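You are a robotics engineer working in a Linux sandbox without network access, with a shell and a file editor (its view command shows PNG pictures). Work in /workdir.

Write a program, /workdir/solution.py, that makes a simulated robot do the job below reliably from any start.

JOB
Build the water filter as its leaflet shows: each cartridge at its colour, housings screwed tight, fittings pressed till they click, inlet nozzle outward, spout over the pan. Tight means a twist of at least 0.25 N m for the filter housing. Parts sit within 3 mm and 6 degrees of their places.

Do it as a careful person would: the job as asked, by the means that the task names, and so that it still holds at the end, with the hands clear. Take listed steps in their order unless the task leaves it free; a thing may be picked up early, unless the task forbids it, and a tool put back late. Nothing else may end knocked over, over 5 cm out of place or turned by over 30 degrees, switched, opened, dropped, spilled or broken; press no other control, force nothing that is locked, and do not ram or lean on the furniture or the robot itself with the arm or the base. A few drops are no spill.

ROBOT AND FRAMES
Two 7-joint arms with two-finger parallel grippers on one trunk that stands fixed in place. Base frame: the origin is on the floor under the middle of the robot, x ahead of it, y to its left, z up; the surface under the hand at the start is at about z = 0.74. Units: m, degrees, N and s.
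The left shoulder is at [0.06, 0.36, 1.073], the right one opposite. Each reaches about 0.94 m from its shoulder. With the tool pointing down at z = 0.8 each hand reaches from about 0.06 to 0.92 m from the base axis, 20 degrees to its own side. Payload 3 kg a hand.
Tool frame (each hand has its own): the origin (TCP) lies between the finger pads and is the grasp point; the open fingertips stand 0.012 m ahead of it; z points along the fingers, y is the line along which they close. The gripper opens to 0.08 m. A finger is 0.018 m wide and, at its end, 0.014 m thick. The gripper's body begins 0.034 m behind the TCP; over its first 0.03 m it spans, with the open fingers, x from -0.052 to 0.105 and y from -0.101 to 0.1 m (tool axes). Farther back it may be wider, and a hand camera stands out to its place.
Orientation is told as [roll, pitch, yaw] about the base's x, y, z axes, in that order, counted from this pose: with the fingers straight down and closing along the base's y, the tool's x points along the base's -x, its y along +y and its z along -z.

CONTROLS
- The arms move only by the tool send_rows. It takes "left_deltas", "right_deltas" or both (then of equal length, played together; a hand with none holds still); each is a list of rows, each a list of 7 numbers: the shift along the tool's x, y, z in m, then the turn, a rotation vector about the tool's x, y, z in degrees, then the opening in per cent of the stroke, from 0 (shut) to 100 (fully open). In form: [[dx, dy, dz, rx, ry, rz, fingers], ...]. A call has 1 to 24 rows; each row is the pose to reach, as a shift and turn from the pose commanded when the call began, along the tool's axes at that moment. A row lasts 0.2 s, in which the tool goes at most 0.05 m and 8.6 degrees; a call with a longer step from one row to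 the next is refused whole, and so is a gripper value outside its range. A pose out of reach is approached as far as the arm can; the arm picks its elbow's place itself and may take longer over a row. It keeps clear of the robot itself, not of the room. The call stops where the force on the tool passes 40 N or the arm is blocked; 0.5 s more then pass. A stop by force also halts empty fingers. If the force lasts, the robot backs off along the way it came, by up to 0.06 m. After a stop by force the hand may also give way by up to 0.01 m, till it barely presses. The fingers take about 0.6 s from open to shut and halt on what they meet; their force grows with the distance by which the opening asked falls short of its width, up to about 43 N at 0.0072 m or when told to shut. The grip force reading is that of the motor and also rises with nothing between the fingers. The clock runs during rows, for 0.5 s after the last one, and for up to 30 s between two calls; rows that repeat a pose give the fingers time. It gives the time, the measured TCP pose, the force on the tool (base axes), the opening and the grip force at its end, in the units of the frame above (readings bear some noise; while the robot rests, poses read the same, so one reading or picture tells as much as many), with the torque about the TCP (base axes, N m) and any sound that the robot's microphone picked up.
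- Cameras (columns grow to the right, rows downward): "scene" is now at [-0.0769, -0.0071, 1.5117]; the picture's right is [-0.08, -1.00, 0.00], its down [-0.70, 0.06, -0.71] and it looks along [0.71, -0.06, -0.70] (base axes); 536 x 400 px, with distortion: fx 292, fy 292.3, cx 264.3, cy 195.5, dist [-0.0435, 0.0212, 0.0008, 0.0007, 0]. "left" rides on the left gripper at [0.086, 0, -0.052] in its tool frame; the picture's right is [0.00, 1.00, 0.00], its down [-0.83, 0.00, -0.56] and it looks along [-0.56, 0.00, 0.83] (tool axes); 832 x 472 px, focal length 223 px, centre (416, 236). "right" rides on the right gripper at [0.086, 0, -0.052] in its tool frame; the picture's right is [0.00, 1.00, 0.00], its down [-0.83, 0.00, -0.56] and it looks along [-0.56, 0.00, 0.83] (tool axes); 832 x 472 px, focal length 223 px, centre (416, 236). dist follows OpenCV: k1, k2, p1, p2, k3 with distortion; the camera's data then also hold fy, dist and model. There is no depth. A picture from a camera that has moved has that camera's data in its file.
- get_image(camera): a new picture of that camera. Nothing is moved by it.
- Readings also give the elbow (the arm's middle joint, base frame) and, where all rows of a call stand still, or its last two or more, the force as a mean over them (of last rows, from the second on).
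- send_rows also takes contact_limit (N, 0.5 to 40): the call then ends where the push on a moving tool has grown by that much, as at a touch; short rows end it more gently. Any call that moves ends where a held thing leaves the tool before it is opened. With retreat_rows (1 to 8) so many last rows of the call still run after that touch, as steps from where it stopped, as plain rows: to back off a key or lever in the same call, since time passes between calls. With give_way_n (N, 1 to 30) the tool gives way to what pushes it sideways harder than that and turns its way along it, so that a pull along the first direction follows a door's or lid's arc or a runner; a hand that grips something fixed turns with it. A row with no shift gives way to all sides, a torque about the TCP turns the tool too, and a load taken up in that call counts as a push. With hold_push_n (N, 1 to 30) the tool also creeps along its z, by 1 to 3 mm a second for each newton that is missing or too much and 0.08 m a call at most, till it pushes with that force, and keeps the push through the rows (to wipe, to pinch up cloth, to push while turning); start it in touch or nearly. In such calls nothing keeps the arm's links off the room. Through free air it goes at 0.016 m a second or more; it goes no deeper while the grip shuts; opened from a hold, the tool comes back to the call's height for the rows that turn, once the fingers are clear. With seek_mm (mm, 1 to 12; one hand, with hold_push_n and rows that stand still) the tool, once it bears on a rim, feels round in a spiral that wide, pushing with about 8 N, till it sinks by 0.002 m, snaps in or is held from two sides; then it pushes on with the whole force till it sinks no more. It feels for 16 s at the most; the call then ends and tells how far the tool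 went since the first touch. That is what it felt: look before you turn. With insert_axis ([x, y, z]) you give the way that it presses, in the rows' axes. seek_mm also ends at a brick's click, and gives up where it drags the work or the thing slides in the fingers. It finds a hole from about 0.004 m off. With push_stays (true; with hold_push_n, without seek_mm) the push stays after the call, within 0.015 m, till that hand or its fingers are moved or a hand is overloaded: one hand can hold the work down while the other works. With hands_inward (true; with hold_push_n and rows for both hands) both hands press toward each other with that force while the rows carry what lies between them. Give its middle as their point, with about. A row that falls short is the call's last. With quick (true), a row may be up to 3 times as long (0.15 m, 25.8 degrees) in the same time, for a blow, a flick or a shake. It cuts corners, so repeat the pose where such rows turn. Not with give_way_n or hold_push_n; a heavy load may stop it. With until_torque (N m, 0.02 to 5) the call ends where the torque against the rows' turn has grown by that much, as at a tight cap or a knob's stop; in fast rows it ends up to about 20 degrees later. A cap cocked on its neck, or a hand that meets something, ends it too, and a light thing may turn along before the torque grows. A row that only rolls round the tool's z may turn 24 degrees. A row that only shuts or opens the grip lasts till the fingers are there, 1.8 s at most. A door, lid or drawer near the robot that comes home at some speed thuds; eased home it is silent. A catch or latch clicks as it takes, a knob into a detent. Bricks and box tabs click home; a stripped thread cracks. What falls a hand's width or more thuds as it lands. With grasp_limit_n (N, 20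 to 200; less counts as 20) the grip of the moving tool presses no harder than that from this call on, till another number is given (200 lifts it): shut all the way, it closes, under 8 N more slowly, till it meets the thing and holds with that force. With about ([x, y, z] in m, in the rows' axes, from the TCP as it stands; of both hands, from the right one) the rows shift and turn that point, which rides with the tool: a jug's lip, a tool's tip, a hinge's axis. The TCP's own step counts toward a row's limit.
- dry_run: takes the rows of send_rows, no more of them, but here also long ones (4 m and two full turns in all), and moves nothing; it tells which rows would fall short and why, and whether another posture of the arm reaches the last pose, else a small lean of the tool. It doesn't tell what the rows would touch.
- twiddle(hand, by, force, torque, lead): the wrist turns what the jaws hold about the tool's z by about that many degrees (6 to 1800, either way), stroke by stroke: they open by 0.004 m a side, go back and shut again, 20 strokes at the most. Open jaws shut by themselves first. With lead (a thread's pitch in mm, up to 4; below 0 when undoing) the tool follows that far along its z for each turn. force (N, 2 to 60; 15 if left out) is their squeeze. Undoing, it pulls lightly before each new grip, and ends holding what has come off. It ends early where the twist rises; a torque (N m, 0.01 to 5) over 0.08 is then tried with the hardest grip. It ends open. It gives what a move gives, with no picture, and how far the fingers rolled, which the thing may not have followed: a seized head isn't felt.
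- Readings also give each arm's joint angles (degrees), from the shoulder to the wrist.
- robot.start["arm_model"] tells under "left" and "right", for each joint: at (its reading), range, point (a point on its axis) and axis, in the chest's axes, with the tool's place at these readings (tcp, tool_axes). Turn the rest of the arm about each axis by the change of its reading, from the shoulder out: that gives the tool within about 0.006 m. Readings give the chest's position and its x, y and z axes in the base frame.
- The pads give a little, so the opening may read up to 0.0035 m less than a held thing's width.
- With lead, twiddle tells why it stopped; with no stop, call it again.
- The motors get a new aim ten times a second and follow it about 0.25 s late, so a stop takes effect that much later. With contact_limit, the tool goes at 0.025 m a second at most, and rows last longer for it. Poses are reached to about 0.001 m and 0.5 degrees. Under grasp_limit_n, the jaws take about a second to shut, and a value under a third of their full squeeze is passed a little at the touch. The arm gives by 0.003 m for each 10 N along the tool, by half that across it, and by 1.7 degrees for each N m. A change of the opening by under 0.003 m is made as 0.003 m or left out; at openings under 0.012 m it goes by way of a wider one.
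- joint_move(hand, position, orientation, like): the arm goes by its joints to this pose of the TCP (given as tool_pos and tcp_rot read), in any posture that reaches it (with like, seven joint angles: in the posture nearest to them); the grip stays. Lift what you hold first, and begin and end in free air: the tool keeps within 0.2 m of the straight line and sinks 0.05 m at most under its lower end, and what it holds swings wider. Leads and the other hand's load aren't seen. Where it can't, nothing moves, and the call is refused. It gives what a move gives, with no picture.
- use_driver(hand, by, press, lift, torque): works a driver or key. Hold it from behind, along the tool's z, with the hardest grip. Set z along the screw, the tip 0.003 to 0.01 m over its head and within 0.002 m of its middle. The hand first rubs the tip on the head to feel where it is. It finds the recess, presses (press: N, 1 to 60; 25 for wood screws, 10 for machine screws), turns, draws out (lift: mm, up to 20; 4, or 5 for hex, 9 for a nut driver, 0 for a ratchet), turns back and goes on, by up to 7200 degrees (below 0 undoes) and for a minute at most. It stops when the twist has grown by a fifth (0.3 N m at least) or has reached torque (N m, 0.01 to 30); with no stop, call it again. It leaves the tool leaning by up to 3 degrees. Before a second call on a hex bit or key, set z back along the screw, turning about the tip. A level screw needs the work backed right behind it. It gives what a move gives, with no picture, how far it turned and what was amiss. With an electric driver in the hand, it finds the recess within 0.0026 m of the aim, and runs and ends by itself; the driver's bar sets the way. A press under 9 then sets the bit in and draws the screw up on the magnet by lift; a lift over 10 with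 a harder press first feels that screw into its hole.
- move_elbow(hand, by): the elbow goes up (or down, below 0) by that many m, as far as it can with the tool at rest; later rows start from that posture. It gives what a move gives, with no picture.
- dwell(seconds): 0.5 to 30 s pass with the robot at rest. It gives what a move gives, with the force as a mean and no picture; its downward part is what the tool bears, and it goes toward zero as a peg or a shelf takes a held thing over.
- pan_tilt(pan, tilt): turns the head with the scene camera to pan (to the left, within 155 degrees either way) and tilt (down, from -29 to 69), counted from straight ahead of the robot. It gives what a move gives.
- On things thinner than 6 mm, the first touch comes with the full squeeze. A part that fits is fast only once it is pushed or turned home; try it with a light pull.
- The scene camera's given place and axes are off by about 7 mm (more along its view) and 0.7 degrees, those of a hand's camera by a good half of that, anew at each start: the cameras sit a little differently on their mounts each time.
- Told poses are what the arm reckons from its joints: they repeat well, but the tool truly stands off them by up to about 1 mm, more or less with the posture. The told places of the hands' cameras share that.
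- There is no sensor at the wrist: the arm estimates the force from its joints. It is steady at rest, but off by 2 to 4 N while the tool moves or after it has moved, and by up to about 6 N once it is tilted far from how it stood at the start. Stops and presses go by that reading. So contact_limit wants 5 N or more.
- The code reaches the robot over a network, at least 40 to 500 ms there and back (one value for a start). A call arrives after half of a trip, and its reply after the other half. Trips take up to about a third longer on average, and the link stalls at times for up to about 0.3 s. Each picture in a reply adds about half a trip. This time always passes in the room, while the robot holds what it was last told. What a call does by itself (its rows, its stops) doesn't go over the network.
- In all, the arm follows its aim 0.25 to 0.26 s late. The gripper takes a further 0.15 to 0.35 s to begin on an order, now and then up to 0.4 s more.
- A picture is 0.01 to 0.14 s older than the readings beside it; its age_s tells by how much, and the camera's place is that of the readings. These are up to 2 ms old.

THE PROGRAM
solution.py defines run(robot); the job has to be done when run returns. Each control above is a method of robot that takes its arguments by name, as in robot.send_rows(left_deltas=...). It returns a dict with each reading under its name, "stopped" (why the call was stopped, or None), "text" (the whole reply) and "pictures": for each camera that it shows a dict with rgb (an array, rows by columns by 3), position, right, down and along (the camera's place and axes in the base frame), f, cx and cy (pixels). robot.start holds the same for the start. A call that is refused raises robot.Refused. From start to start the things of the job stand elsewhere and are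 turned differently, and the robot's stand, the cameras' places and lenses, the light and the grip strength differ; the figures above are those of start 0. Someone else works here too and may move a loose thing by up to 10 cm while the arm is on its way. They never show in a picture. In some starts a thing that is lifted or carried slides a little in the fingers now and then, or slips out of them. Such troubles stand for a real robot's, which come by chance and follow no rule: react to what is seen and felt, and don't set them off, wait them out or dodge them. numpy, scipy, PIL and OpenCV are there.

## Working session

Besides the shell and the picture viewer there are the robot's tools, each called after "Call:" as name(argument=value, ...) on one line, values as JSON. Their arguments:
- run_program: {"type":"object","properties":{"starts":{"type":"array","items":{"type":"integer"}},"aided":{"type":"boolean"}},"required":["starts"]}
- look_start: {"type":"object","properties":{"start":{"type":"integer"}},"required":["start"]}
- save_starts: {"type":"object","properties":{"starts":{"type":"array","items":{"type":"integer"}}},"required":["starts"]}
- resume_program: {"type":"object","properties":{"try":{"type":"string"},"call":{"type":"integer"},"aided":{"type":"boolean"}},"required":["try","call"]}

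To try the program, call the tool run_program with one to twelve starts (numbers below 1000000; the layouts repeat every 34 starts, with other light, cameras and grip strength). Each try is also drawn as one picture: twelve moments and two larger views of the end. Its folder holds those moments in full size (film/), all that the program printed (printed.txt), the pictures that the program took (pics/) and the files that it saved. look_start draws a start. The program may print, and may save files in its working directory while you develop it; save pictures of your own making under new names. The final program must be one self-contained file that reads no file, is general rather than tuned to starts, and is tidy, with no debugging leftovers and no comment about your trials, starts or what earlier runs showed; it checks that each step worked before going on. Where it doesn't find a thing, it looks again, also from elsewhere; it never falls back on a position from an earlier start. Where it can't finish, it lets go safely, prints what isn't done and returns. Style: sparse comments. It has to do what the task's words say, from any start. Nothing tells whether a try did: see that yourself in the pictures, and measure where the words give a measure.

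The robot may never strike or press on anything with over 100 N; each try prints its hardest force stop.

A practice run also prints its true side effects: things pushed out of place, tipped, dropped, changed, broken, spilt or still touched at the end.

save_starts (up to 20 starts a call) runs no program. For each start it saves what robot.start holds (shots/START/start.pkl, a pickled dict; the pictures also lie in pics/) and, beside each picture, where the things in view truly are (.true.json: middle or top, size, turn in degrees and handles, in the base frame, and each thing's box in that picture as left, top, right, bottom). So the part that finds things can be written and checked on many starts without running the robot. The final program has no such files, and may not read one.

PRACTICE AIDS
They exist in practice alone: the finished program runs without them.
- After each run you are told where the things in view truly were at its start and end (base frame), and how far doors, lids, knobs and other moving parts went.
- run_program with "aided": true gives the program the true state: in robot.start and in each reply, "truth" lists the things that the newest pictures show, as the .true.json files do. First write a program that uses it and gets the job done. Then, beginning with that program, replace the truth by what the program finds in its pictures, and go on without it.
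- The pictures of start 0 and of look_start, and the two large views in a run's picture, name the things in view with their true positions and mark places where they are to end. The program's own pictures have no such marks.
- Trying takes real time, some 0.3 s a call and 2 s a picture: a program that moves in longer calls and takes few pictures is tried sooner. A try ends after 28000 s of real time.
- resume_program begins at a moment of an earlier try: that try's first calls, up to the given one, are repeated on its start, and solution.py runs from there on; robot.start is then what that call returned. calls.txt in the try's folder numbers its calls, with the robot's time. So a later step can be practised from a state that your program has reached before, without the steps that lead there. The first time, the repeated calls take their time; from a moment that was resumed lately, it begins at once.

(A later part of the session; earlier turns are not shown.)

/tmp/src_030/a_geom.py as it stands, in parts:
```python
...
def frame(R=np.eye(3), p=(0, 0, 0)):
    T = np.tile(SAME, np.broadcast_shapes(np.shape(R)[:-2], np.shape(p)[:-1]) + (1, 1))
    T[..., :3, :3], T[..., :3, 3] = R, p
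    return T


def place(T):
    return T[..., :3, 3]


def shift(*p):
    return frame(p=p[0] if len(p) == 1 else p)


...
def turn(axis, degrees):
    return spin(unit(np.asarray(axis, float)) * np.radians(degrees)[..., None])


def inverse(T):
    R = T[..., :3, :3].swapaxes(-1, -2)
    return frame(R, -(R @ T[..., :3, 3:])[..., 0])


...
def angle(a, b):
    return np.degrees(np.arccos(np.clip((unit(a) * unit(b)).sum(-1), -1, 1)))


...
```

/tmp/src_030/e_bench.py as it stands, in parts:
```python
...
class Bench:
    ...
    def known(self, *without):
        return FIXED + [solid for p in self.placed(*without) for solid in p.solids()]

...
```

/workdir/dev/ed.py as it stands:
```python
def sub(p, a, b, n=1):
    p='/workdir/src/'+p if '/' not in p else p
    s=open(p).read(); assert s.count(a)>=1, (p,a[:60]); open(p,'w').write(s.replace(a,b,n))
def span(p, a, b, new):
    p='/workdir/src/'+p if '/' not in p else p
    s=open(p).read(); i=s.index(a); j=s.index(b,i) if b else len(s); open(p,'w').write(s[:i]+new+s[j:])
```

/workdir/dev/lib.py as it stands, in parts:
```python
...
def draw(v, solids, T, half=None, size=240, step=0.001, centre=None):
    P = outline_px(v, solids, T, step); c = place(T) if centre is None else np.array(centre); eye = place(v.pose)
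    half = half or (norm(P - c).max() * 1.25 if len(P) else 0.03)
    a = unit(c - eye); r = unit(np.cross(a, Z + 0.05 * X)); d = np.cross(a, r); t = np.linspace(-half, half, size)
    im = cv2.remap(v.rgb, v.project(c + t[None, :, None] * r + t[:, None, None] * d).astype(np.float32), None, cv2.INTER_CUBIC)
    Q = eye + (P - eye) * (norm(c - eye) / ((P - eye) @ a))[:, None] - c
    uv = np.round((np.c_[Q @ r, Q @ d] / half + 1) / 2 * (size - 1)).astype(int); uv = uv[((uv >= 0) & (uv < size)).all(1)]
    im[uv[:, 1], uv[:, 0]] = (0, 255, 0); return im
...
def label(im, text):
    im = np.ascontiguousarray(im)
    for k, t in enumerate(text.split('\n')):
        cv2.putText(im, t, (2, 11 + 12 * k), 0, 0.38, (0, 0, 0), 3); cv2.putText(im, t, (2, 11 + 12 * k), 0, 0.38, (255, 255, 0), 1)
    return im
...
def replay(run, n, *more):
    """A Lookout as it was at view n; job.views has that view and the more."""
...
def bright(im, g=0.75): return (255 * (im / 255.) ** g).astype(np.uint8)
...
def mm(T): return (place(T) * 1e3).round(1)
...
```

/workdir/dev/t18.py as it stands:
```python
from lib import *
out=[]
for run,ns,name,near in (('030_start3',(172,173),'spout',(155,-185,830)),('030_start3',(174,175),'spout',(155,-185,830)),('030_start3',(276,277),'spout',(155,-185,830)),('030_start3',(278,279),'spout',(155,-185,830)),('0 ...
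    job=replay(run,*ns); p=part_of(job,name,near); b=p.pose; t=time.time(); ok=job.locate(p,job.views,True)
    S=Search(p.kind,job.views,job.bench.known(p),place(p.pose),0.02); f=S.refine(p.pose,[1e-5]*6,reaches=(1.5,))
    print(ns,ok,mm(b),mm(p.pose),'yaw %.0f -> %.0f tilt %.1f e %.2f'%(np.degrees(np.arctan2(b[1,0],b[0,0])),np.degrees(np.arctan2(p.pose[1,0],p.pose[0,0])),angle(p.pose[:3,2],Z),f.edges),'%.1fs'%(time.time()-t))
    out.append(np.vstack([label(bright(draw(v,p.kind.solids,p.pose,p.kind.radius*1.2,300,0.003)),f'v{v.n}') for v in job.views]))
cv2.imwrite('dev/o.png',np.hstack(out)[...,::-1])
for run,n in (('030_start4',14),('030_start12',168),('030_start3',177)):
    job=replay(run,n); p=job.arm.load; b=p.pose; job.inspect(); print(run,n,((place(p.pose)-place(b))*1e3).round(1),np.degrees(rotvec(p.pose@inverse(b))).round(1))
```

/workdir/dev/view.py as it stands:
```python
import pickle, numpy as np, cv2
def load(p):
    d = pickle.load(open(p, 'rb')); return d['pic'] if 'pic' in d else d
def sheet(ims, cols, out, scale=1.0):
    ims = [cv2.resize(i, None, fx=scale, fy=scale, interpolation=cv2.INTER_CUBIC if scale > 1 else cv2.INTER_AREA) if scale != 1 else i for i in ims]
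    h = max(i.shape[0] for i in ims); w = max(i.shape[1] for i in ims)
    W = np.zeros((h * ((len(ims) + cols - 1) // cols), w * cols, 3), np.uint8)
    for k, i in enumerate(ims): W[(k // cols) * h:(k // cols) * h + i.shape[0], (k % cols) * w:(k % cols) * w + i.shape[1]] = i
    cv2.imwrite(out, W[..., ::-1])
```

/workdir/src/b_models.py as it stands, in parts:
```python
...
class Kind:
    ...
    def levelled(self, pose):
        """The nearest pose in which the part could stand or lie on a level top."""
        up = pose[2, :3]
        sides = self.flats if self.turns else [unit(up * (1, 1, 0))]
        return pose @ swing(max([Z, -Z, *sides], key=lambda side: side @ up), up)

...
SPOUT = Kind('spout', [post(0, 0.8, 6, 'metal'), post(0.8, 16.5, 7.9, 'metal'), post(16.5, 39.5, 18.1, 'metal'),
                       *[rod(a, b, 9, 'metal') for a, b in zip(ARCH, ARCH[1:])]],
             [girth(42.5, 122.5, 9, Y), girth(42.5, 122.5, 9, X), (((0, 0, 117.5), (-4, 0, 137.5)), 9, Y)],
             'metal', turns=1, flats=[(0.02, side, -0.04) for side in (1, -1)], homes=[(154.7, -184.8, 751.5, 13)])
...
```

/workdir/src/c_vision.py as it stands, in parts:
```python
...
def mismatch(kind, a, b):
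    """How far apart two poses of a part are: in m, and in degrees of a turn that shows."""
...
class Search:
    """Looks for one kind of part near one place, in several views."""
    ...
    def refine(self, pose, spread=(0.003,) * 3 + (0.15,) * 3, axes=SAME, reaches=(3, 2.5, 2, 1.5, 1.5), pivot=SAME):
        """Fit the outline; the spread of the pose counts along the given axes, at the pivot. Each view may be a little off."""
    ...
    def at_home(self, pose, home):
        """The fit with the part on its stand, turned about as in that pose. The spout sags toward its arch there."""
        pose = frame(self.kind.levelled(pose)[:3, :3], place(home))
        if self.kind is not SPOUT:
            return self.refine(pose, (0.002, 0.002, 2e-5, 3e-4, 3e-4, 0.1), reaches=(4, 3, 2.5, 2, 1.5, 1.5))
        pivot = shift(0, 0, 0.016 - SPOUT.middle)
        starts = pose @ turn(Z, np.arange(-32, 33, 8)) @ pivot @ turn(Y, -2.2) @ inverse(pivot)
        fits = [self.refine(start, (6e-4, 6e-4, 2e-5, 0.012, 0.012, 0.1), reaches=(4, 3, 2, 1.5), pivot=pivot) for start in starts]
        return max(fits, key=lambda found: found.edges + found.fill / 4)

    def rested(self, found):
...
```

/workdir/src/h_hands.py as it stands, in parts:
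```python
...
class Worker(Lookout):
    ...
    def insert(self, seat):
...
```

View /workdir/dev/o.png

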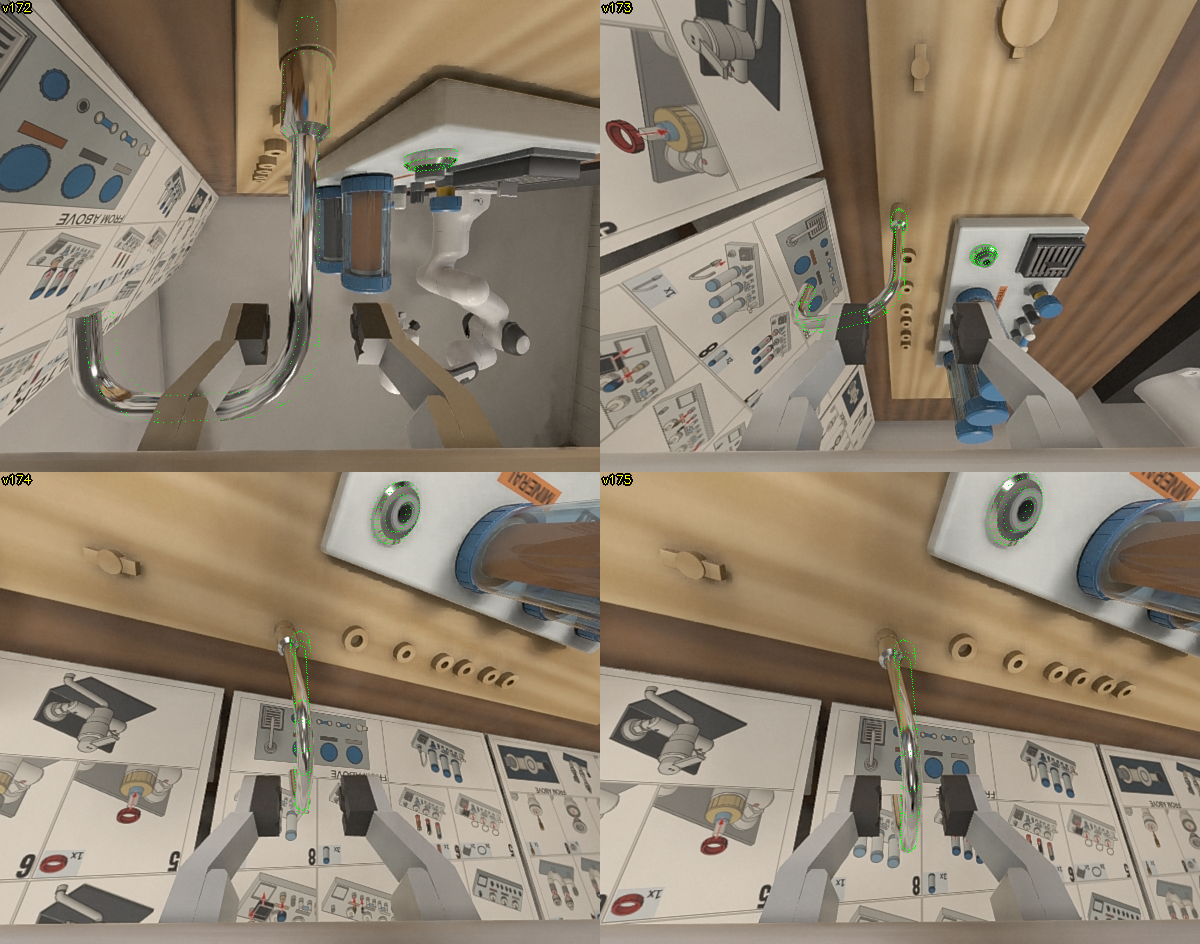

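```bash
cd /workdir; cat > dev/t19.py <<'E'
from lib import *
out=[]
for run,ns in (('030_start3',(172,173)),('030_start3',(174,175)),('030_start3',(276,277))):
    job=replay(run,*ns); p=[p for p in job.bench.parts if p.kind is SPOUT][0]; b=p.pose
    S=Search(p.kind,job.views,job.bench.known(p),place(p.pose),0.02)
    pose=frame(SPOUT.levelled(b)[:3,:3],place(SPOUT.homes[0])); pivot=shift(0,0,0.016-SPOUT.middle); res=[]
    for yaw in range(-24,25,3):
        st=pose@turn(Z,yaw)@pivot@turn(Y,-2.2)@inverse(pivot)
        f=S.refine(st,(6e-4,6e-4,2e-5,0.012,0.012,0.02),reaches=(4,3,2,1.5),pivot=pivot); res.append(f)
        print(ns,yaw,'yaw %.1f tilt %.1f e %.2f f %.2f'%(np.degrees(np.arctan2(f.pose[1,0],f.pose[0,0])),angle(f.pose[:3,2],Z),f.edges,f.fill),mm(f.pose))
    f=max(res,key=lambda f:f.edges+f.fill/4)
    out.append(np.vstack([label(bright(draw(v,p.kind.solids,f.pose,p.kind.radius*1.3,400,0.003)),f'v{v.n}') for v in job.views]))
cv2.imwrite('dev/o.png',np.hstack(out)[...,::-1])
E
dev/py dev/t19.py
```

```text
(172, 173) -24 yaw 170.8 tilt 2.3 e 0.49 f 0.08 [ 157.6 -184.9  829.9]
(172, 173) -21 yaw 174.8 tilt 2.4 e 0.48 f 0.08 [ 157.6 -184.9  829.9]
(172, 173) -18 yaw 177.3 tilt 2.3 e 0.50 f 0.08 [ 157.6 -184.6  829.9]
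(172, 173) -15 yaw -179.3 tilt 2.4 e 0.49 f 0.10 [ 157.6 -184.7  829.9]
(172, 173) -12 yaw -176.0 tilt 2.5 e 0.53 f 0.15 [ 157.6 -184.4  829.9]
(172, 173) -9 yaw -173.8 tilt 2.5 e 0.53 f 0.15 [ 157.6 -184.5  829.9]
(172, 173) -6 yaw -170.2 tilt 2.4 e 0.51 f 0.11 [ 157.6 -184.4  829.9]
(172, 173) -3 yaw -167.2 tilt 2.5 e 0.52 f 0.15 [ 157.6 -184.2  829.9]
(172, 173) 0 yaw -164.9 tilt 2.4 e 0.52 f 0.13 [ 157.6 -184.5  829.9]
(172, 173) 3 yaw -161.1 tilt 2.4 e 0.50 f 0.15 [ 157.7 -184.7  829.9]
(172, 173) 6 yaw -158.8 tilt 2.2 e 0.49 f 0.13 [ 157.5 -184.6  830. ]
(172, 173) 9 yaw -155.1 tilt 2.2 e 0.46 f 0.13 [ 157.5 -184.6  830. ]
(172, 173) 12 yaw -152.8 tilt 2.3 e 0.48 f 0.14 [ 157.6 -184.8  829.9]
(172, 173) 15 yaw -148.3 tilt 2.2 e 0.46 f 0.16 [ 157.5 -184.6  830. ]
(172, 173) 18 yaw -145.8 tilt 2.2 e 0.47 f 0.16 [ 157.4 -184.4  830. ]
(172, 173) 21 yaw -143.8 tilt 2.2 e 0.47 f 0.15 [ 157.3 -184.1  829.9]
(172, 173) 24 yaw -139.0 tilt 2.3 e 0.47 f 0.15 [ 157.1 -183.9  829.9]
(174, 175) -24 yaw 171.4 tilt 2.0 e 0.51 f 0.03 [ 156.9 -184.3  830. ]
(174, 175) -21 yaw 175.8 tilt 2.1 e 0.56 f 0.05 [ 156.8 -184.2  830. ]
(174, 175) -18 yaw 177.0 tilt 2.2 e 0.53 f 0.04 [ 156.9 -184.2  830. ]
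(174, 175) -15 yaw -179.9 tilt 2.3 e 0.52 f 0.03 [ 157.1 -184.1  829.9]
(174, 175) -12 yaw -175.7 tilt 1.8 e 0.51 f 0.05 [ 156.6 -184.4  830. ]
(174, 175) -9 yaw -172.1 tilt 1.8 e 0.49 f 0.04 [ 156.6 -184.4  830. ]
(174, 175) -6 yaw -168.6 tilt 1.7 e 0.53 f 0.09 [ 156.6 -184.2  830. ]
(174, 175) -3 yaw -165.5 tilt 1.6 e 0.57 f 0.07 [ 156.4 -184.6  830. ]
(174, 175) 0 yaw -162.8 tilt 1.8 e 0.51 f 0.10 [ 156.6 -184.3  830. ]
(174, 175) 3 yaw -160.1 tilt 2.2 e 0.51 f 0.11 [ 156.9 -184.   830. ]
(174, 175) 6 yaw -156.2 tilt 2.1 e 0.47 f 0.05 [ 156.8 -184.1  830. ]
(174, 175) 9 yaw -153.5 tilt 2.0 e 0.49 f 0.02 [ 156.9 -184.1  830. ]
(174, 175) 12 yaw -150.0 tilt 2.1 e 0.50 f -0.01 [ 156.9 -184.1  830. ]
(174, 175) 15 yaw -145.4 tilt 2.1 e 0.50 f -0.03 [ 156.8 -184.1  830. ]
(174, 175) 18 yaw -144.9 tilt 2.1 e 0.52 f -0.02 [ 156.8 -184.1  830. ]
(174, 175) 21 yaw -140.9 tilt 2.1 e 0.53 f -0.01 [ 156.8 -184.1  830. ]
(174, 175) 24 yaw -137.7 tilt 2.0 e 0.53 f -0.02 [ 156.7 -184.1  830. ]
(276, 277) -24 yaw 156.0 tilt 2.2 e 0.42 f 0.01 [ 156.2 -186.3  830. ]
(276, 277) -21 yaw 160.3 tilt 2.0 e 0.41 f 0.02 [ 156.2 -186.2  830. ]
(276, 277) -18 yaw 161.5 tilt 2.0 e 0.42 f 0.03 [ 156.4 -185.4  830. ]
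(276, 277) -15 yaw 165.6 tilt 2.3 e 0.43 f 0.07 [ 156.6 -185.1  829.9]
(276, 277) -12 yaw 167.0 tilt 2.4 e 0.46 f 0.09 [ 156.6 -184.9  829.9]
(276, 277) -9 yaw 171.4 tilt 2.4 e 0.49 f 0.16 [ 156.6 -185.   829.9]
(276, 277) -6 yaw 173.6 tilt 2.5 e 0.47 f 0.17 [ 156.7 -185.   829.9]
(276, 277) -3 yaw 178.8 tilt 2.1 e 0.52 f 0.23 [ 156.6 -185.5  830. ]
(276, 277) 0 yaw -179.7 tilt 2.2 e 0.54 f 0.23 [ 156.6 -185.7  830. ]
(276, 277) 3 yaw -176.0 tilt 2.3 e 0.48 f 0.22 [ 156.6 -185.7  829.9]
(276, 277) 6 yaw -173.5 tilt 2.0 e 0.42 f 0.13 [ 156.5 -185.1  830. ]
(276, 277) 9 yaw -170.5 tilt 2.2 e 0.41 f 0.12 [ 156.5 -185.   830. ]
(276, 277) 12 yaw -168.0 tilt 2.2 e 0.40 f 0.11 [ 156.5 -184.8  830. ]
(276, 277) 15 yaw -163.9 tilt 2.1 e 0.42 f 0.10 [ 156.5 -185.   830. ]
(276, 277) 18 yaw -161.5 tilt 2.1 e 0.42 f 0.11 [ 156.5 -184.9  830. ]
(276, 277) 21 yaw -158.3 tilt 2.1 e 0.41 f 0.07 [ 156.4 -184.9  830. ]
(276, 277) 24 yaw -154.3 tilt 2.1 e 0.40 f 0.06 [ 156.5 -184.8  830. ]
```

View /workdir/dev/o.png

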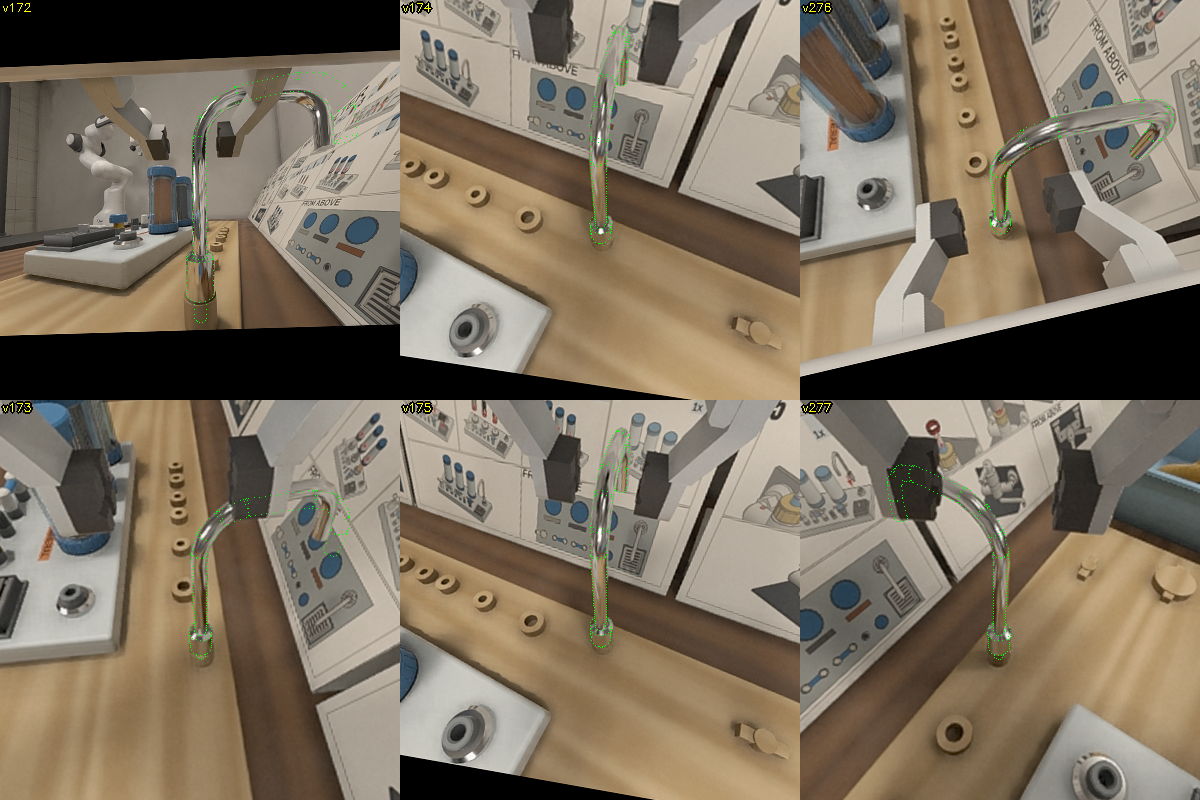

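```bash
cd /workdir; cat > dev/x1.py <<'E'
from ed import sub, span
sub('c_vision.py', "        return max(fits, key=lambda found: found.edges + found.fill / 4)\n", "        return max(fits, key=lambda found: found.edges + found.fill / 4 - 0.002 * mismatch(SPOUT, pose, found.pose)[1])\n")
E
dev/py dev/x1.py; dev/py dev/t18.py; dev/b.sh 'TROUBLES=15'; cp -r src /tmp/src_031; cd /tmp && mkdir -p imp && cd imp && python -c "
import sys; sys.path.insert(0,'/workdir'); import solution; print('ok')"; free -m
```

```text
(172, 173) True [ 155.1 -185.5  830.9] [ 157.7 -184.8  829.9] yaw -165 -> -161 tilt 2.4 e 0.50 2.2s
(174, 175) True [ 157.  -178.1  829.2] [ 156.4 -184.6  830. ] yaw -163 -> -166 tilt 1.6 e 0.56 2.1s
(276, 277) True [ 154.3 -186.2  829.5] [ 156.6 -185.7  830. ] yaw -180 -> -180 tilt 2.2 e 0.52 1.9s
(278, 279) True [ 157.1 -186.3  829.3] [ 157.  -185.5  829.9] yaw 180 -> 179 tilt 2.3 e 0.55 2.0s
(154, 155) True [ 39.4 296.9 796.5] [ 37.3 300.  796.5] yaw 61 -> 61 tilt 0.0 e 0.43 0.7s
030_start4 14 [ 0.4 -0.  -0.5] [-9.5 -0.3  3. ]
030_start12 168 [-0.   0.1 -0.1] [ 0.   0.3 -0.1]
030_start3 177 [-0.  -0.2 -0.1] [ 0.   0.3 -0.1]
ok
               total        used        free      shared  buff/cache   available
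Mem:            3987         449        3316          13         477        3537
Swap:              0           0           0
```

Call:
run_program(starts=[19,20,21,22,23,24,25,26,27,28])

```text
start 19: the program ran to its end; ended at 2259 s after 1137 calls; force stops 0; side effects: none; picture: runs/031_start19/film.png
truly, at the start (base frame, m): sealing ring middle [0.633, 0.335, 0.76], turned -90.0 degrees; sediment cartridge middle [0.718, 0.292, 0.796], turned -90.0 degrees; sealing ring middle [0.633, 0.245, 0.76], turned -90.0 degrees; carbon cartridge middle [0.718, 0.224, 0.796], turned -90.0 degrees; sealing ring middle [0.728, -0.37, 0.76], turned -90.0 degrees; mineral cartridge middle [0.762, 0.351, 0.796], turned -70.0 degrees; inlet sieve middle [0.809, -0.407, 0.762], turned -84.0 degrees; drip pan middle [0.523, -0.135, 0.749], turned 179.0 degrees; drip grid middle [0.618, -0.368, 0.761], turned -33.0 degrees; spout collar middle [0.813, -0.335, 0.762], turned -90.0 degrees; filter housing middle [0.847, 0.37, 0.776], turned -17.0 degrees; filter housing middle [0.862, 0.281, 0.775], turned 30.0 degrees; filter housing middle [0.88, 0.176, 0.772], turned -21.0 degrees; link tube middle [0.821, 0.105, 0.766], turned -90.0 degrees; link tube middle [0.848, 0.037, 0.756], turned -100.0 degrees; inlet elbow middle [0.869, -0.257, 0.754], turned -10.0 degrees
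truly, at the end (base frame, m): sediment cartridge middle [0.718, 0.12, 0.838], turned -115.0 degrees; carbon cartridge middle [0.719, 0.035, 0.838], turned -95.0 degrees; sealing ring middle [0.718, -0.05, 0.781], turned -58.0 degrees; mineral cartridge middle [0.719, -0.05, 0.838], turned -116.0 degrees; drip pan middle [0.639, -0.139, 0.788], turned 90.0 degrees; drip grid middle [0.64, -0.139, 0.795], turned -90.0 degrees; spout collar middle [0.723, -0.139, 0.783], turned -117.0 degrees; filter housing middle [0.719, 0.035, 0.843], turned 1.0 degrees; filter housing middle [0.719, 0.12, 0.843], turned -136.0 degrees; filter housing middle [0.719, -0.05, 0.843], turned 114.0 degrees; link tube middle [0.629, 0.087, 0.798], turned -90.0 degrees; link tube middle [0.629, 0.021, 0.798], turned 90.0 degrees; inlet elbow middle [0.629, 0.155, 0.799], turned -90.0 degrees; flush stopper middle [0.629, -0.029, 0.795], turned -129.0 degrees; tap knob middle [0.629, -0.071, 0.811], turned -70.0 degrees; filter spout middle [0.683, -0.139, 0.86], turned -91.0 degrees

start 20: the program ran to its end; ended at 2192 s after 1138 calls; force stops 0; side effects: none; picture: runs/031_start20/film.png
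truly, at the start (base frame, m): sealing ring middle [0.583, 0.285, 0.76], turned -90.0 degrees; sediment cartridge middle [0.668, 0.242, 0.796], turned -90.0 degrees; sealing ring middle [0.583, 0.195, 0.76], turned -90.0 degrees; carbon cartridge middle [0.668, 0.174, 0.796], turned -90.0 degrees; sealing ring middle [0.678, -0.42, 0.76], turned -90.0 degrees; mineral cartridge middle [0.668, 0.31, 0.796], turned -90.0 degrees; inlet sieve middle [0.656, -0.363, 0.762], turned 141.0 degrees; drip pan middle [0.509, -0.337, 0.754], turned 114.0 degrees; drip grid middle [0.576, -0.455, 0.761], turned -144.0 degrees; spout collar middle [0.763, -0.385, 0.762], turned -90.0 degrees; filter housing middle [0.797, 0.304, 0.775], turned 0.0 degrees; filter housing middle [0.751, 0.216, 0.776], turned 108.0 degrees; filter housing middle [0.845, 0.088, 0.768], turned 0.0 degrees; link tube middle [0.743, 0.063, 0.756], turned 127.0 degrees; link tube middle [0.82, 0.0, 0.752], turned 23.0 degrees; inlet elbow middle [0.779, -0.444, 0.76], turned -163.0 degrees
truly, at the end (base frame, m): sealing ring middle [0.669, 0.07, 0.781], turned -119.0 degrees; sediment cartridge middle [0.669, 0.07, 0.838], turned -118.0 degrees; sealing ring middle [0.668, -0.015, 0.781], turned -91.0 degrees; carbon cartridge middle [0.668, -0.015, 0.838], turned -113.0 degrees; sealing ring middle [0.669, -0.099, 0.781], turned -88.0 degrees; mineral cartridge middle [0.668, -0.1, 0.838], turned -138.0 degrees; drip pan middle [0.588, -0.19, 0.788], turned 90.0 degrees; drip grid middle [0.589, -0.19, 0.795], turned -90.0 degrees; spout collar middle [0.673, -0.189, 0.783], turned -60.0 degrees; filter housing middle [0.669, -0.015, 0.843], turned -1.0 degrees; filter housing middle [0.669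, 0.07, 0.843], turned -114.0 degrees; filter housing middle [0.668, -0.1, 0.843], turned 164.0 degrees; link tube middle [0.579, -0.028, 0.798], turned 90.0 degrees; link tube middle [0.579, 0.038, 0.798], turned 90.0 degrees; inlet elbow middle [0.579, 0.104, 0.799], turned -89.0 degrees; flush stopper middle [0.578, -0.078, 0.795], turned -106.0 degrees

start 21: the program ran to its end; ended at 960 s after 537 calls; force stops 0; side effects: none; picture: runs/031_start21/film.png
truly, at the start (base frame, m): sealing ring middle [0.583, 0.485, 0.76], turned -90.0 degrees; sediment cartridge middle [0.689, 0.428, 0.796], turned 144.0 degrees; sealing ring middle [0.583, 0.395, 0.76], turned -90.0 degrees; carbon cartridge middle [0.693, 0.366, 0.796], turned -30.0 degrees; sealing ring middle [0.678, -0.22, 0.76], turned -90.0 degrees; mineral cartridge middle [0.694, 0.517, 0.796], turned -91.0 degrees; inlet sieve middle [0.63, -0.288, 0.749], turned 33.0 degrees; drip pan middle [0.573, -0.095, 0.758], turned -144.0 degrees; drip grid middle [0.553, -0.2, 0.761], turned -127.0 degrees; spout collar middle [0.763, -0.185, 0.762], turned -90.0 degrees; filter housing middle [0.796, 0.538, 0.775], turned -47.0 degrees; filter housing middle [0.765, 0.422, 0.809], turned -90.0 degrees; filter housing middle [0.765, 0.334, 0.809], turned -90.0 degrees; link tube middle [0.825, 0.089, 0.752], turned -42.0 degrees; link tube middle [0.744, 0.147, 0.756], turned -53.0 degrees; inlet elbow middle [0.766, -0.26, 0.76], turned -73.0 degrees
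truly, at the end (base frame, m): sealing ring middle [0.583, 0.485, 0.76], turned -90.0 degrees; sediment cartridge middle [0.689, 0.428, 0.796], turned 144.0 degrees; sealing ring middle [0.583, 0.395, 0.76], turned -90.0 degrees; carbon cartridge middle [0.693, 0.366, 0.796], turned -30.0 degrees; sealing ring middle [0.678, -0.22, 0.76], turned -90.0 degrees; mineral cartridge middle [0.694, 0.517, 0.796], turned -91.0 degrees; inlet sieve middle [0.646, -0.288, 0.745], turned 5.0 degrees; drip pan middle [0.573, -0.095, 0.758], turned -144.0 degrees; drip grid middle [0.553, -0.2, 0.761], turned -127.0 degrees; spout collar middle [0.763, -0.185, 0.762], turned -90.0 degrees; filter housing middle [0.796, 0.538, 0.775], turned -47.0 degrees; filter housing middle [0.765, 0.422, 0.809], turned -90.0 degrees; filter housing middle [0.765, 0.334, 0.809], turned -90.0 degrees; link tube middle [0.578, 0.237, 0.798], turned 90.0 degrees; link tube middle [0.578, 0.171, 0.798], turned 90.0 degrees; inlet elbow middle [0.766, -0.26, 0.76], turned -73.0 degrees
cut short

start 22: the program ran to its end; ended at 1421 s after 620 calls; force stops 0; side effects: none; picture: runs/031_start22/film.png
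truly, at the start (base frame, m): sealing ring middle [0.633, 0.385, 0.76], turned -90.0 degrees; sediment cartridge middle [0.707, 0.348, 0.796], turned 102.0 degrees; sealing ring middle [0.633, 0.295, 0.76], turned -90.0 degrees; carbon cartridge middle [0.727, 0.26, 0.796], turned 125.0 degrees; sealing ring middle [0.728, -0.32, 0.76], turned -90.0 degrees; mineral cartridge middle [0.744, 0.416, 0.796], turned -147.0 degrees; inlet sieve middle [0.758, -0.269, 0.762], turned -104.0 degrees; drip pan middle [0.619, -0.185, 0.758], turned 24.0 degrees; drip grid middle [0.51, -0.119, 0.752], turned 120.0 degrees; spout collar middle [0.813, -0.285, 0.762], turned -90.0 degrees; filter housing middle [0.815, 0.41, 0.809], turned -90.0 degrees; filter housing middle [0.815, 0.322, 0.809], turned -90.0 degrees; filter housing middle [0.815, 0.234, 0.809], turned -90.0 degrees; link tube middle [0.862, 0.157, 0.753], turned -31.0 degrees; link tube middle [0.888, 0.064, 0.747], turned -123.0 degrees; inlet elbow middle [0.728, -0.196, 0.769], turned -90.0 degrees
truly, at the end (base frame, m): sealing ring middle [0.633, 0.385, 0.76], turned -90.0 degrees; sediment cartridge middle [0.707, 0.348, 0.796], turned 102.0 degrees; sealing ring middle [0.633, 0.295, 0.76], turned -90.0 degrees; carbon cartridge middle [0.727, 0.26, 0.796], turned 125.0 degrees; sealing ring middle [0.728, -0.32, 0.76], turned -90.0 degrees; mineral cartridge middle [0.744, 0.416, 0.796], turned -147.0 degrees; inlet sieve middle [0.628, 0.195, 0.792], turned -101.0 degrees; drip pan middle [0.619, -0.185, 0.758], turned 24.0 degrees; drip grid middle [0.51, -0.119, 0.752], turned 120.0 degrees; spout collar middle [0.813, -0.285, 0.762], turned -90.0 degrees; filter housing middle [0.815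, 0.41, 0.809], turned -90.0 degrees; filter housing middle [0.815, 0.322, 0.809], turned -90.0 degrees; filter housing middle [0.518, 0.345, 0.8], turned -91.0 degrees; link tube middle [0.628, 0.071, 0.798], turned 90.0 degrees; link tube middle [0.628, 0.137, 0.798], turned 90.0 degrees; inlet elbow middle [0.728, -0.196, 0.769], turned -90.0 degrees
cut short

start 23: the program ran to its end; ended at 914 s after 527 calls; force stops 0; side effects: none; picture: runs/031_start23/film.png
truly, at the start (base frame, m): sealing ring middle [0.633, 0.285, 0.76], turned -90.0 degrees; sediment cartridge middle [0.762, 0.248, 0.796], turned 163.0 degrees; sealing ring middle [0.633, 0.195, 0.76], turned -90.0 degrees; carbon cartridge middle [0.753, 0.188, 0.796], turned -65.0 degrees; sealing ring middle [0.728, -0.42, 0.76], turned -90.0 degrees; mineral cartridge middle [0.7, 0.299, 0.796], turned 151.0 degrees; inlet sieve middle [0.869, -0.468, 0.753], turned 41.0 degrees; drip pan middle [0.585, -0.298, 0.758], turned 95.0 degrees; drip grid middle [0.583, -0.437, 0.757], turned 146.0 degrees; spout collar middle [0.813, -0.385, 0.762], turned -90.0 degrees; filter housing middle [0.842, 0.306, 0.775], turned 0.0 degrees; filter housing middle [0.867, 0.213, 0.774], turned -27.0 degrees; filter housing middle [0.815, 0.134, 0.809], turned -90.0 degrees; link tube middle [0.89, -0.145, 0.747], turned 91.0 degrees; link tube middle [0.891, 0.049, 0.747], turned -126.0 degrees; inlet elbow middle [0.728, -0.296, 0.769], turned -90.0 degrees
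truly, at the end (base frame, m): sealing ring middle [0.633, 0.285, 0.76], turned -90.0 degrees; sediment cartridge middle [0.762, 0.248, 0.796], turned 163.0 degrees; sealing ring middle [0.633, 0.195, 0.76], turned -90.0 degrees; carbon cartridge middle [0.753, 0.188, 0.796], turned -65.0 degrees; sealing ring middle [0.728, -0.42, 0.76], turned -90.0 degrees; mineral cartridge middle [0.7, 0.299, 0.796], turned 151.0 degrees; inlet sieve middle [0.628, 0.095, 0.792], turned 72.0 degrees; drip pan middle [0.585, -0.298, 0.758], turned 95.0 degrees; drip grid middle [0.583, -0.437, 0.757], turned 146.0 degrees; spout collar middle [0.813, -0.385, 0.762], turned -90.0 degrees; filter housing middle [0.842, 0.306, 0.775], turned 0.0 degrees; filter housing middle [0.867, 0.213, 0.774], turned -27.0 degrees; filter housing middle [0.815, 0.134, 0.809], turned -90.0 degrees; link tube middle [0.628, 0.037, 0.798], turned 90.0 degrees; link tube middle [0.891, 0.049, 0.747], turned -126.0 degrees; inlet elbow middle [0.728, -0.296, 0.769], turned -90.0 degrees
cut short

start 24: the program ran to its end; ended at 1993 s after 1077 calls; force stops 0; side effects: none; picture: runs/031_start24/film.png
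truly, at the start (base frame, m): sealing ring middle [0.583, 0.385, 0.76], turned -90.0 degrees; sediment cartridge middle [0.668, 0.342, 0.796], turned -90.0 degrees; sealing ring middle [0.583, 0.295, 0.76], turned -90.0 degrees; carbon cartridge middle [0.668, 0.274, 0.796], turned -90.0 degrees; sealing ring middle [0.678, -0.32, 0.76], turned -90.0 degrees; mineral cartridge middle [0.658, 0.435, 0.796], turned 72.0 degrees; inlet sieve middle [0.745, -0.372, 0.762], turned -12.0 degrees; drip pan middle [0.514, -0.264, 0.754], turned 99.0 degrees; drip grid middle [0.564, -0.341, 0.761], turned -1.0 degrees; spout collar middle [0.763, -0.285, 0.762], turned -90.0 degrees; filter housing middle [0.761, 0.436, 0.776], turned -4.0 degrees; filter housing middle [0.73, 0.336, 0.776], turned -87.0 degrees; filter housing middle [0.843, 0.215, 0.768], turned 8.0 degrees; link tube middle [0.758, 0.098, 0.756], turned -118.0 degrees; link tube middle [0.823, 0.063, 0.752], turned -14.0 degrees; inlet elbow middle [0.8, -0.238, 0.76], turned -4.0 degrees
truly, at the end (base frame, m): sediment cartridge middle [0.668, 0.17, 0.838], turned -97.0 degrees; carbon cartridge middle [0.668, 0.085, 0.838], turned -94.0 degrees; mineral cartridge middle [0.668, 0.0, 0.838], turned 7.0 degrees; drip pan middle [0.589, -0.089, 0.788], turned 90.0 degrees; drip grid middle [0.59, -0.088, 0.795], turned 90.0 degrees; spout collar middle [0.673, -0.089, 0.783], turned -119.0 degrees; filter housing middle [0.668, 0.171, 0.843], turned -89.0 degrees; filter housing middle [0.668, 0.086, 0.843], turned -39.0 degrees; filter housing middle [0.668, 0.001, 0.843], turned 161.0 degrees; link tube middle [0.578, 0.138, 0.798], turned 90.0 degrees; link tube middle [0.578, 0.072, 0.798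], turned 90.0 degrees; inlet elbow middle [0.579, 0.205, 0.799], turned -90.0 degrees; flush stopper middle [0.578, 0.022, 0.795], turned -117.0 degrees; tap knob middle [0.578, -0.02, 0.811], turned 58.0 degrees; filter spout middle [0.632, -0.09, 0.86], turned -90.0 degrees

start 25: the program ran to its end; ended at 1728 s after 961 calls; force stops 0; side effects: none; picture: runs/031_start25/film.png
truly, at the start (base frame, m): sealing ring middle [0.583, 0.285, 0.76], turned -90.0 degrees; sediment cartridge middle [0.668, 0.242, 0.796], turned -90.0 degrees; sealing ring middle [0.583, 0.195, 0.76], turned -90.0 degrees; carbon cartridge middle [0.703, 0.161, 0.796], turned -55.0 degrees; sealing ring middle [0.678, -0.42, 0.76], turned -90.0 degrees; mineral cartridge middle [0.652, 0.335, 0.796], turned 113.0 degrees; inlet sieve middle [0.806, -0.299, 0.762], turned 120.0 degrees; drip pan middle [0.593, -0.3, 0.758], turned -90.0 degrees; drip grid middle [0.462, -0.222, 0.752], turned -11.0 degrees; spout collar middle [0.763, -0.385, 0.762], turned -90.0 degrees; filter housing middle [0.842, 0.308, 0.767], turned 5.0 degrees; filter housing middle [0.765, 0.222, 0.809], turned -90.0 degrees; filter housing middle [0.805, 0.146, 0.775], turned 0.0 degrees; link tube middle [0.82, 0.002, 0.752], turned 62.0 degrees; link tube middle [0.825, -0.129, 0.747], turned -88.0 degrees; inlet elbow middle [0.678, -0.296, 0.769], turned -90.0 degrees
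truly, at the end (base frame, m): sediment cartridge middle [0.669, 0.071, 0.838], turned -98.0 degrees; sealing ring middle [0.668, -0.014, 0.781], turned -86.0 degrees; carbon cartridge middle [0.668, -0.015, 0.838], turned -51.0 degrees; mineral cartridge middle [0.668, -0.1, 0.838], turned 82.0 degrees; drip pan middle [0.589, -0.188, 0.788], turned -90.0 degrees; drip grid middle [0.59, -0.189, 0.795], turned -90.0 degrees; spout collar middle [0.673, -0.189, 0.783], turned 150.0 degrees; filter housing middle [0.668, -0.099, 0.843], turned 117.0 degrees; filter housing middle [0.669, 0.071, 0.843], turned 67.0 degrees; filter housing middle [0.669, -0.014, 0.843], turned 0.0 degrees; link tube middle [0.579, -0.028, 0.798], turned 90.0 degrees; link tube middle [0.579, 0.038, 0.798], turned 90.0 degrees; inlet elbow middle [0.579, 0.105, 0.799], turned -91.0 degrees; flush stopper middle [0.579, -0.078, 0.795], turned -154.0 degrees; tap knob middle [0.578, -0.12, 0.811], turned 132.0 degrees; filter spout middle [0.632, -0.19, 0.86], turned -89.0 degrees

start 26: the program ran to its end; ended at 1923 s after 1001 calls; force stops 1, the hardest at 40 N; side effects: none; picture: runs/031_start26/film.png
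truly, at the start (base frame, m): sealing ring middle [0.583, 0.285, 0.76], turned -90.0 degrees; sediment cartridge middle [0.649, 0.247, 0.796], turned -159.0 degrees; sealing ring middle [0.583, 0.195, 0.76], turned -90.0 degrees; carbon cartridge middle [0.737, 0.215, 0.796], turned 69.0 degrees; sealing ring middle [0.678, -0.42, 0.76], turned -90.0 degrees; mineral cartridge middle [0.666, 0.343, 0.796], turned -86.0 degrees; inlet sieve middle [0.79, -0.332, 0.762], turned 2.0 degrees; drip pan middle [0.43, -0.258, 0.749], turned 38.0 degrees; drip grid middle [0.524, -0.392, 0.759], turned 84.0 degrees; spout collar middle [0.763, -0.385, 0.762], turned -90.0 degrees; filter housing middle [0.754, 0.342, 0.775], turned 90.0 degrees; filter housing middle [0.851, 0.244, 0.768], turned 0.0 degrees; filter housing middle [0.765, 0.134, 0.809], turned -90.0 degrees; link tube middle [0.786, -0.002, 0.756], turned 112.0 degrees; link tube middle [0.761, -0.193, 0.756], turned 163.0 degrees; inlet elbow middle [0.748, -0.467, 0.76], turned 143.0 degrees
truly, at the end (base frame, m): sediment cartridge middle [0.669, 0.07, 0.838], turned -169.0 degrees; sealing ring middle [0.668, -0.099, 0.781], turned -84.0 degrees; carbon cartridge middle [0.669, -0.015, 0.838], turned 39.0 degrees; mineral cartridge middle [0.669, -0.099, 0.838], turned -120.0 degrees; drip pan middle [0.589, -0.189, 0.788], turned 91.0 degrees; drip grid middle [0.588, -0.189, 0.795], turned 90.0 degrees; spout collar middle [0.673, -0.189, 0.783], turned -123.0 degrees; filter housing middle [0.668, -0.014, 0.843], turned -130.0 degrees; filter housing middle [0.852, 0.245, 0.768], turned 0.0 degrees; filter housing middle [0.668, 0.071, 0.843], turned 84.0 degrees; link tube middle [0.578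, 0.037, 0.798], turned 90.0 degrees; link tube middle [0.578, -0.029, 0.798], turned -90.0 degrees; inlet elbow middle [0.578, 0.104, 0.799], turned -90.0 degrees; flush stopper middle [0.578, -0.079, 0.794], turned -159.0 degrees; tap knob middle [0.578, -0.121, 0.811], turned -127.0 degrees; filter spout middle [0.741, -0.251, 0.829], turned -76.0 degrees
cut short

start 27: the program ran to its end; ended at 2062 s after 1197 calls; force stops 0; side effects: none; picture: runs/031_start27/film.png
truly, at the start (base frame, m): sealing ring middle [0.633, 0.385, 0.76], turned -90.0 degrees; sediment cartridge middle [0.718, 0.342, 0.796], turned -90.0 degrees; sealing ring middle [0.633, 0.295, 0.76], turned -90.0 degrees; carbon cartridge middle [0.718, 0.274, 0.796], turned -90.0 degrees; sealing ring middle [0.728, -0.32, 0.76], turned -90.0 degrees; mineral cartridge middle [0.733, 0.423, 0.796], turned 135.0 degrees; inlet sieve middle [0.878, -0.318, 0.745], turned 87.0 degrees; drip pan middle [0.651, -0.256, 0.758], turned -159.0 degrees; drip grid middle [0.546, -0.242, 0.752], turned -169.0 degrees; spout collar middle [0.813, -0.285, 0.762], turned -90.0 degrees; filter housing middle [0.844, 0.4, 0.775], turned 0.0 degrees; filter housing middle [0.815, 0.322, 0.809], turned -90.0 degrees; filter housing middle [0.844, 0.23, 0.775], turned 0.0 degrees; link tube middle [0.801, -0.012, 0.756], turned 129.0 degrees; link tube middle [0.821, 0.075, 0.766], turned -90.0 degrees; inlet elbow middle [0.728, -0.196, 0.769], turned -90.0 degrees
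truly, at the end (base frame, m): sealing ring middle [0.719, 0.171, 0.781], turned -114.0 degrees; sediment cartridge middle [0.718, 0.171, 0.838], turned -113.0 degrees; carbon cartridge middle [0.718, 0.085, 0.838], turned -86.0 degrees; sealing ring middle [0.718, 0.0, 0.781], turned -57.0 degrees; mineral cartridge middle [0.718, 0.0, 0.838], turned 79.0 degrees; drip pan middle [0.64, -0.089, 0.788], turned -90.0 degrees; drip grid middle [0.64, -0.088, 0.795], turned -90.0 degrees; spout collar middle [0.723, -0.089, 0.783], turned -115.0 degrees; filter housing middle [0.719, 0.001, 0.843], turned 21.0 degrees; filter housing middle [0.718, 0.171, 0.843], turned 63.0 degrees; filter housing middle [0.719, 0.086, 0.843], turned 59.0 degrees; link tube middle [0.629, 0.072, 0.798], turned 90.0 degrees; link tube middle [0.628, 0.138, 0.798], turned -90.0 degrees; inlet elbow middle [0.628, 0.204, 0.799], turned -91.0 degrees; flush stopper middle [0.629, 0.022, 0.795], turned -126.0 degrees; tap knob middle [0.629, -0.02, 0.811], turned -136.0 degrees

start 28: the program ran to its end; ended at 2309 s after 1169 calls; force stops 1, the hardest at 40 N; side effects: none; picture: runs/031_start28/film.png
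truly, at the start (base frame, m): sealing ring middle [0.583, 0.285, 0.76], turned -90.0 degrees; sediment cartridge middle [0.667, 0.289, 0.796], turned 70.0 degrees; sealing ring middle [0.583, 0.195, 0.76], turned -90.0 degrees; carbon cartridge middle [0.694, 0.172, 0.796], turned 29.0 degrees; sealing ring middle [0.678, -0.42, 0.76], turned -90.0 degrees; mineral cartridge middle [0.632, 0.345, 0.796], turned -177.0 degrees; inlet sieve middle [0.658, -0.356, 0.762], turned -124.0 degrees; drip pan middle [0.435, -0.282, 0.749], turned -34.0 degrees; drip grid middle [0.523, -0.399, 0.759], turned 102.0 degrees; spout collar middle [0.763, -0.385, 0.762], turned -90.0 degrees; filter housing middle [0.761, 0.336, 0.775], turned 90.0 degrees; filter housing middle [0.789, 0.213, 0.775], turned 0.0 degrees; filter housing middle [0.765, 0.134, 0.809], turned -90.0 degrees; link tube middle [0.811, -0.139, 0.756], turned -77.0 degrees; link tube middle [0.805, -0.042, 0.756], turned -87.0 degrees; inlet elbow middle [0.811, -0.46, 0.759], turned -138.0 degrees
truly, at the end (base frame, m): sealing ring middle [0.668, 0.07, 0.781], turned -144.0 degrees; sediment cartridge middle [0.668, 0.07, 0.838], turned 44.0 degrees; sealing ring middle [0.668, -0.014, 0.781], turned -88.0 degrees; carbon cartridge middle [0.668, -0.015, 0.838], turned 13.0 degrees; sealing ring middle [0.668, -0.1, 0.781], turned -90.0 degrees; mineral cartridge middle [0.668, -0.1, 0.838], turned 144.0 degrees; drip pan middle [0.589, -0.189, 0.788], turned -90.0 degrees; drip grid middle [0.59, -0.189, 0.795], turned 90.0 degrees; spout collar middle [0.673, -0.19, 0.783], turned 146.0 degrees; filter housing middle [0.668, -0.015, 0.843], turned -6.0 degrees; filter housing middle [0.668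, -0.1, 0.843], turned -25.0 degrees; filter housing middle [0.669, 0.07, 0.843], turned 87.0 degrees; link tube middle [0.578, -0.028, 0.798], turned 90.0 degrees; link tube middle [0.578, 0.038, 0.798], turned 90.0 degrees; inlet elbow middle [0.578, 0.104, 0.799], turned -88.0 degrees; flush stopper middle [0.578, -0.078, 0.795], turned -162.0 degrees
```

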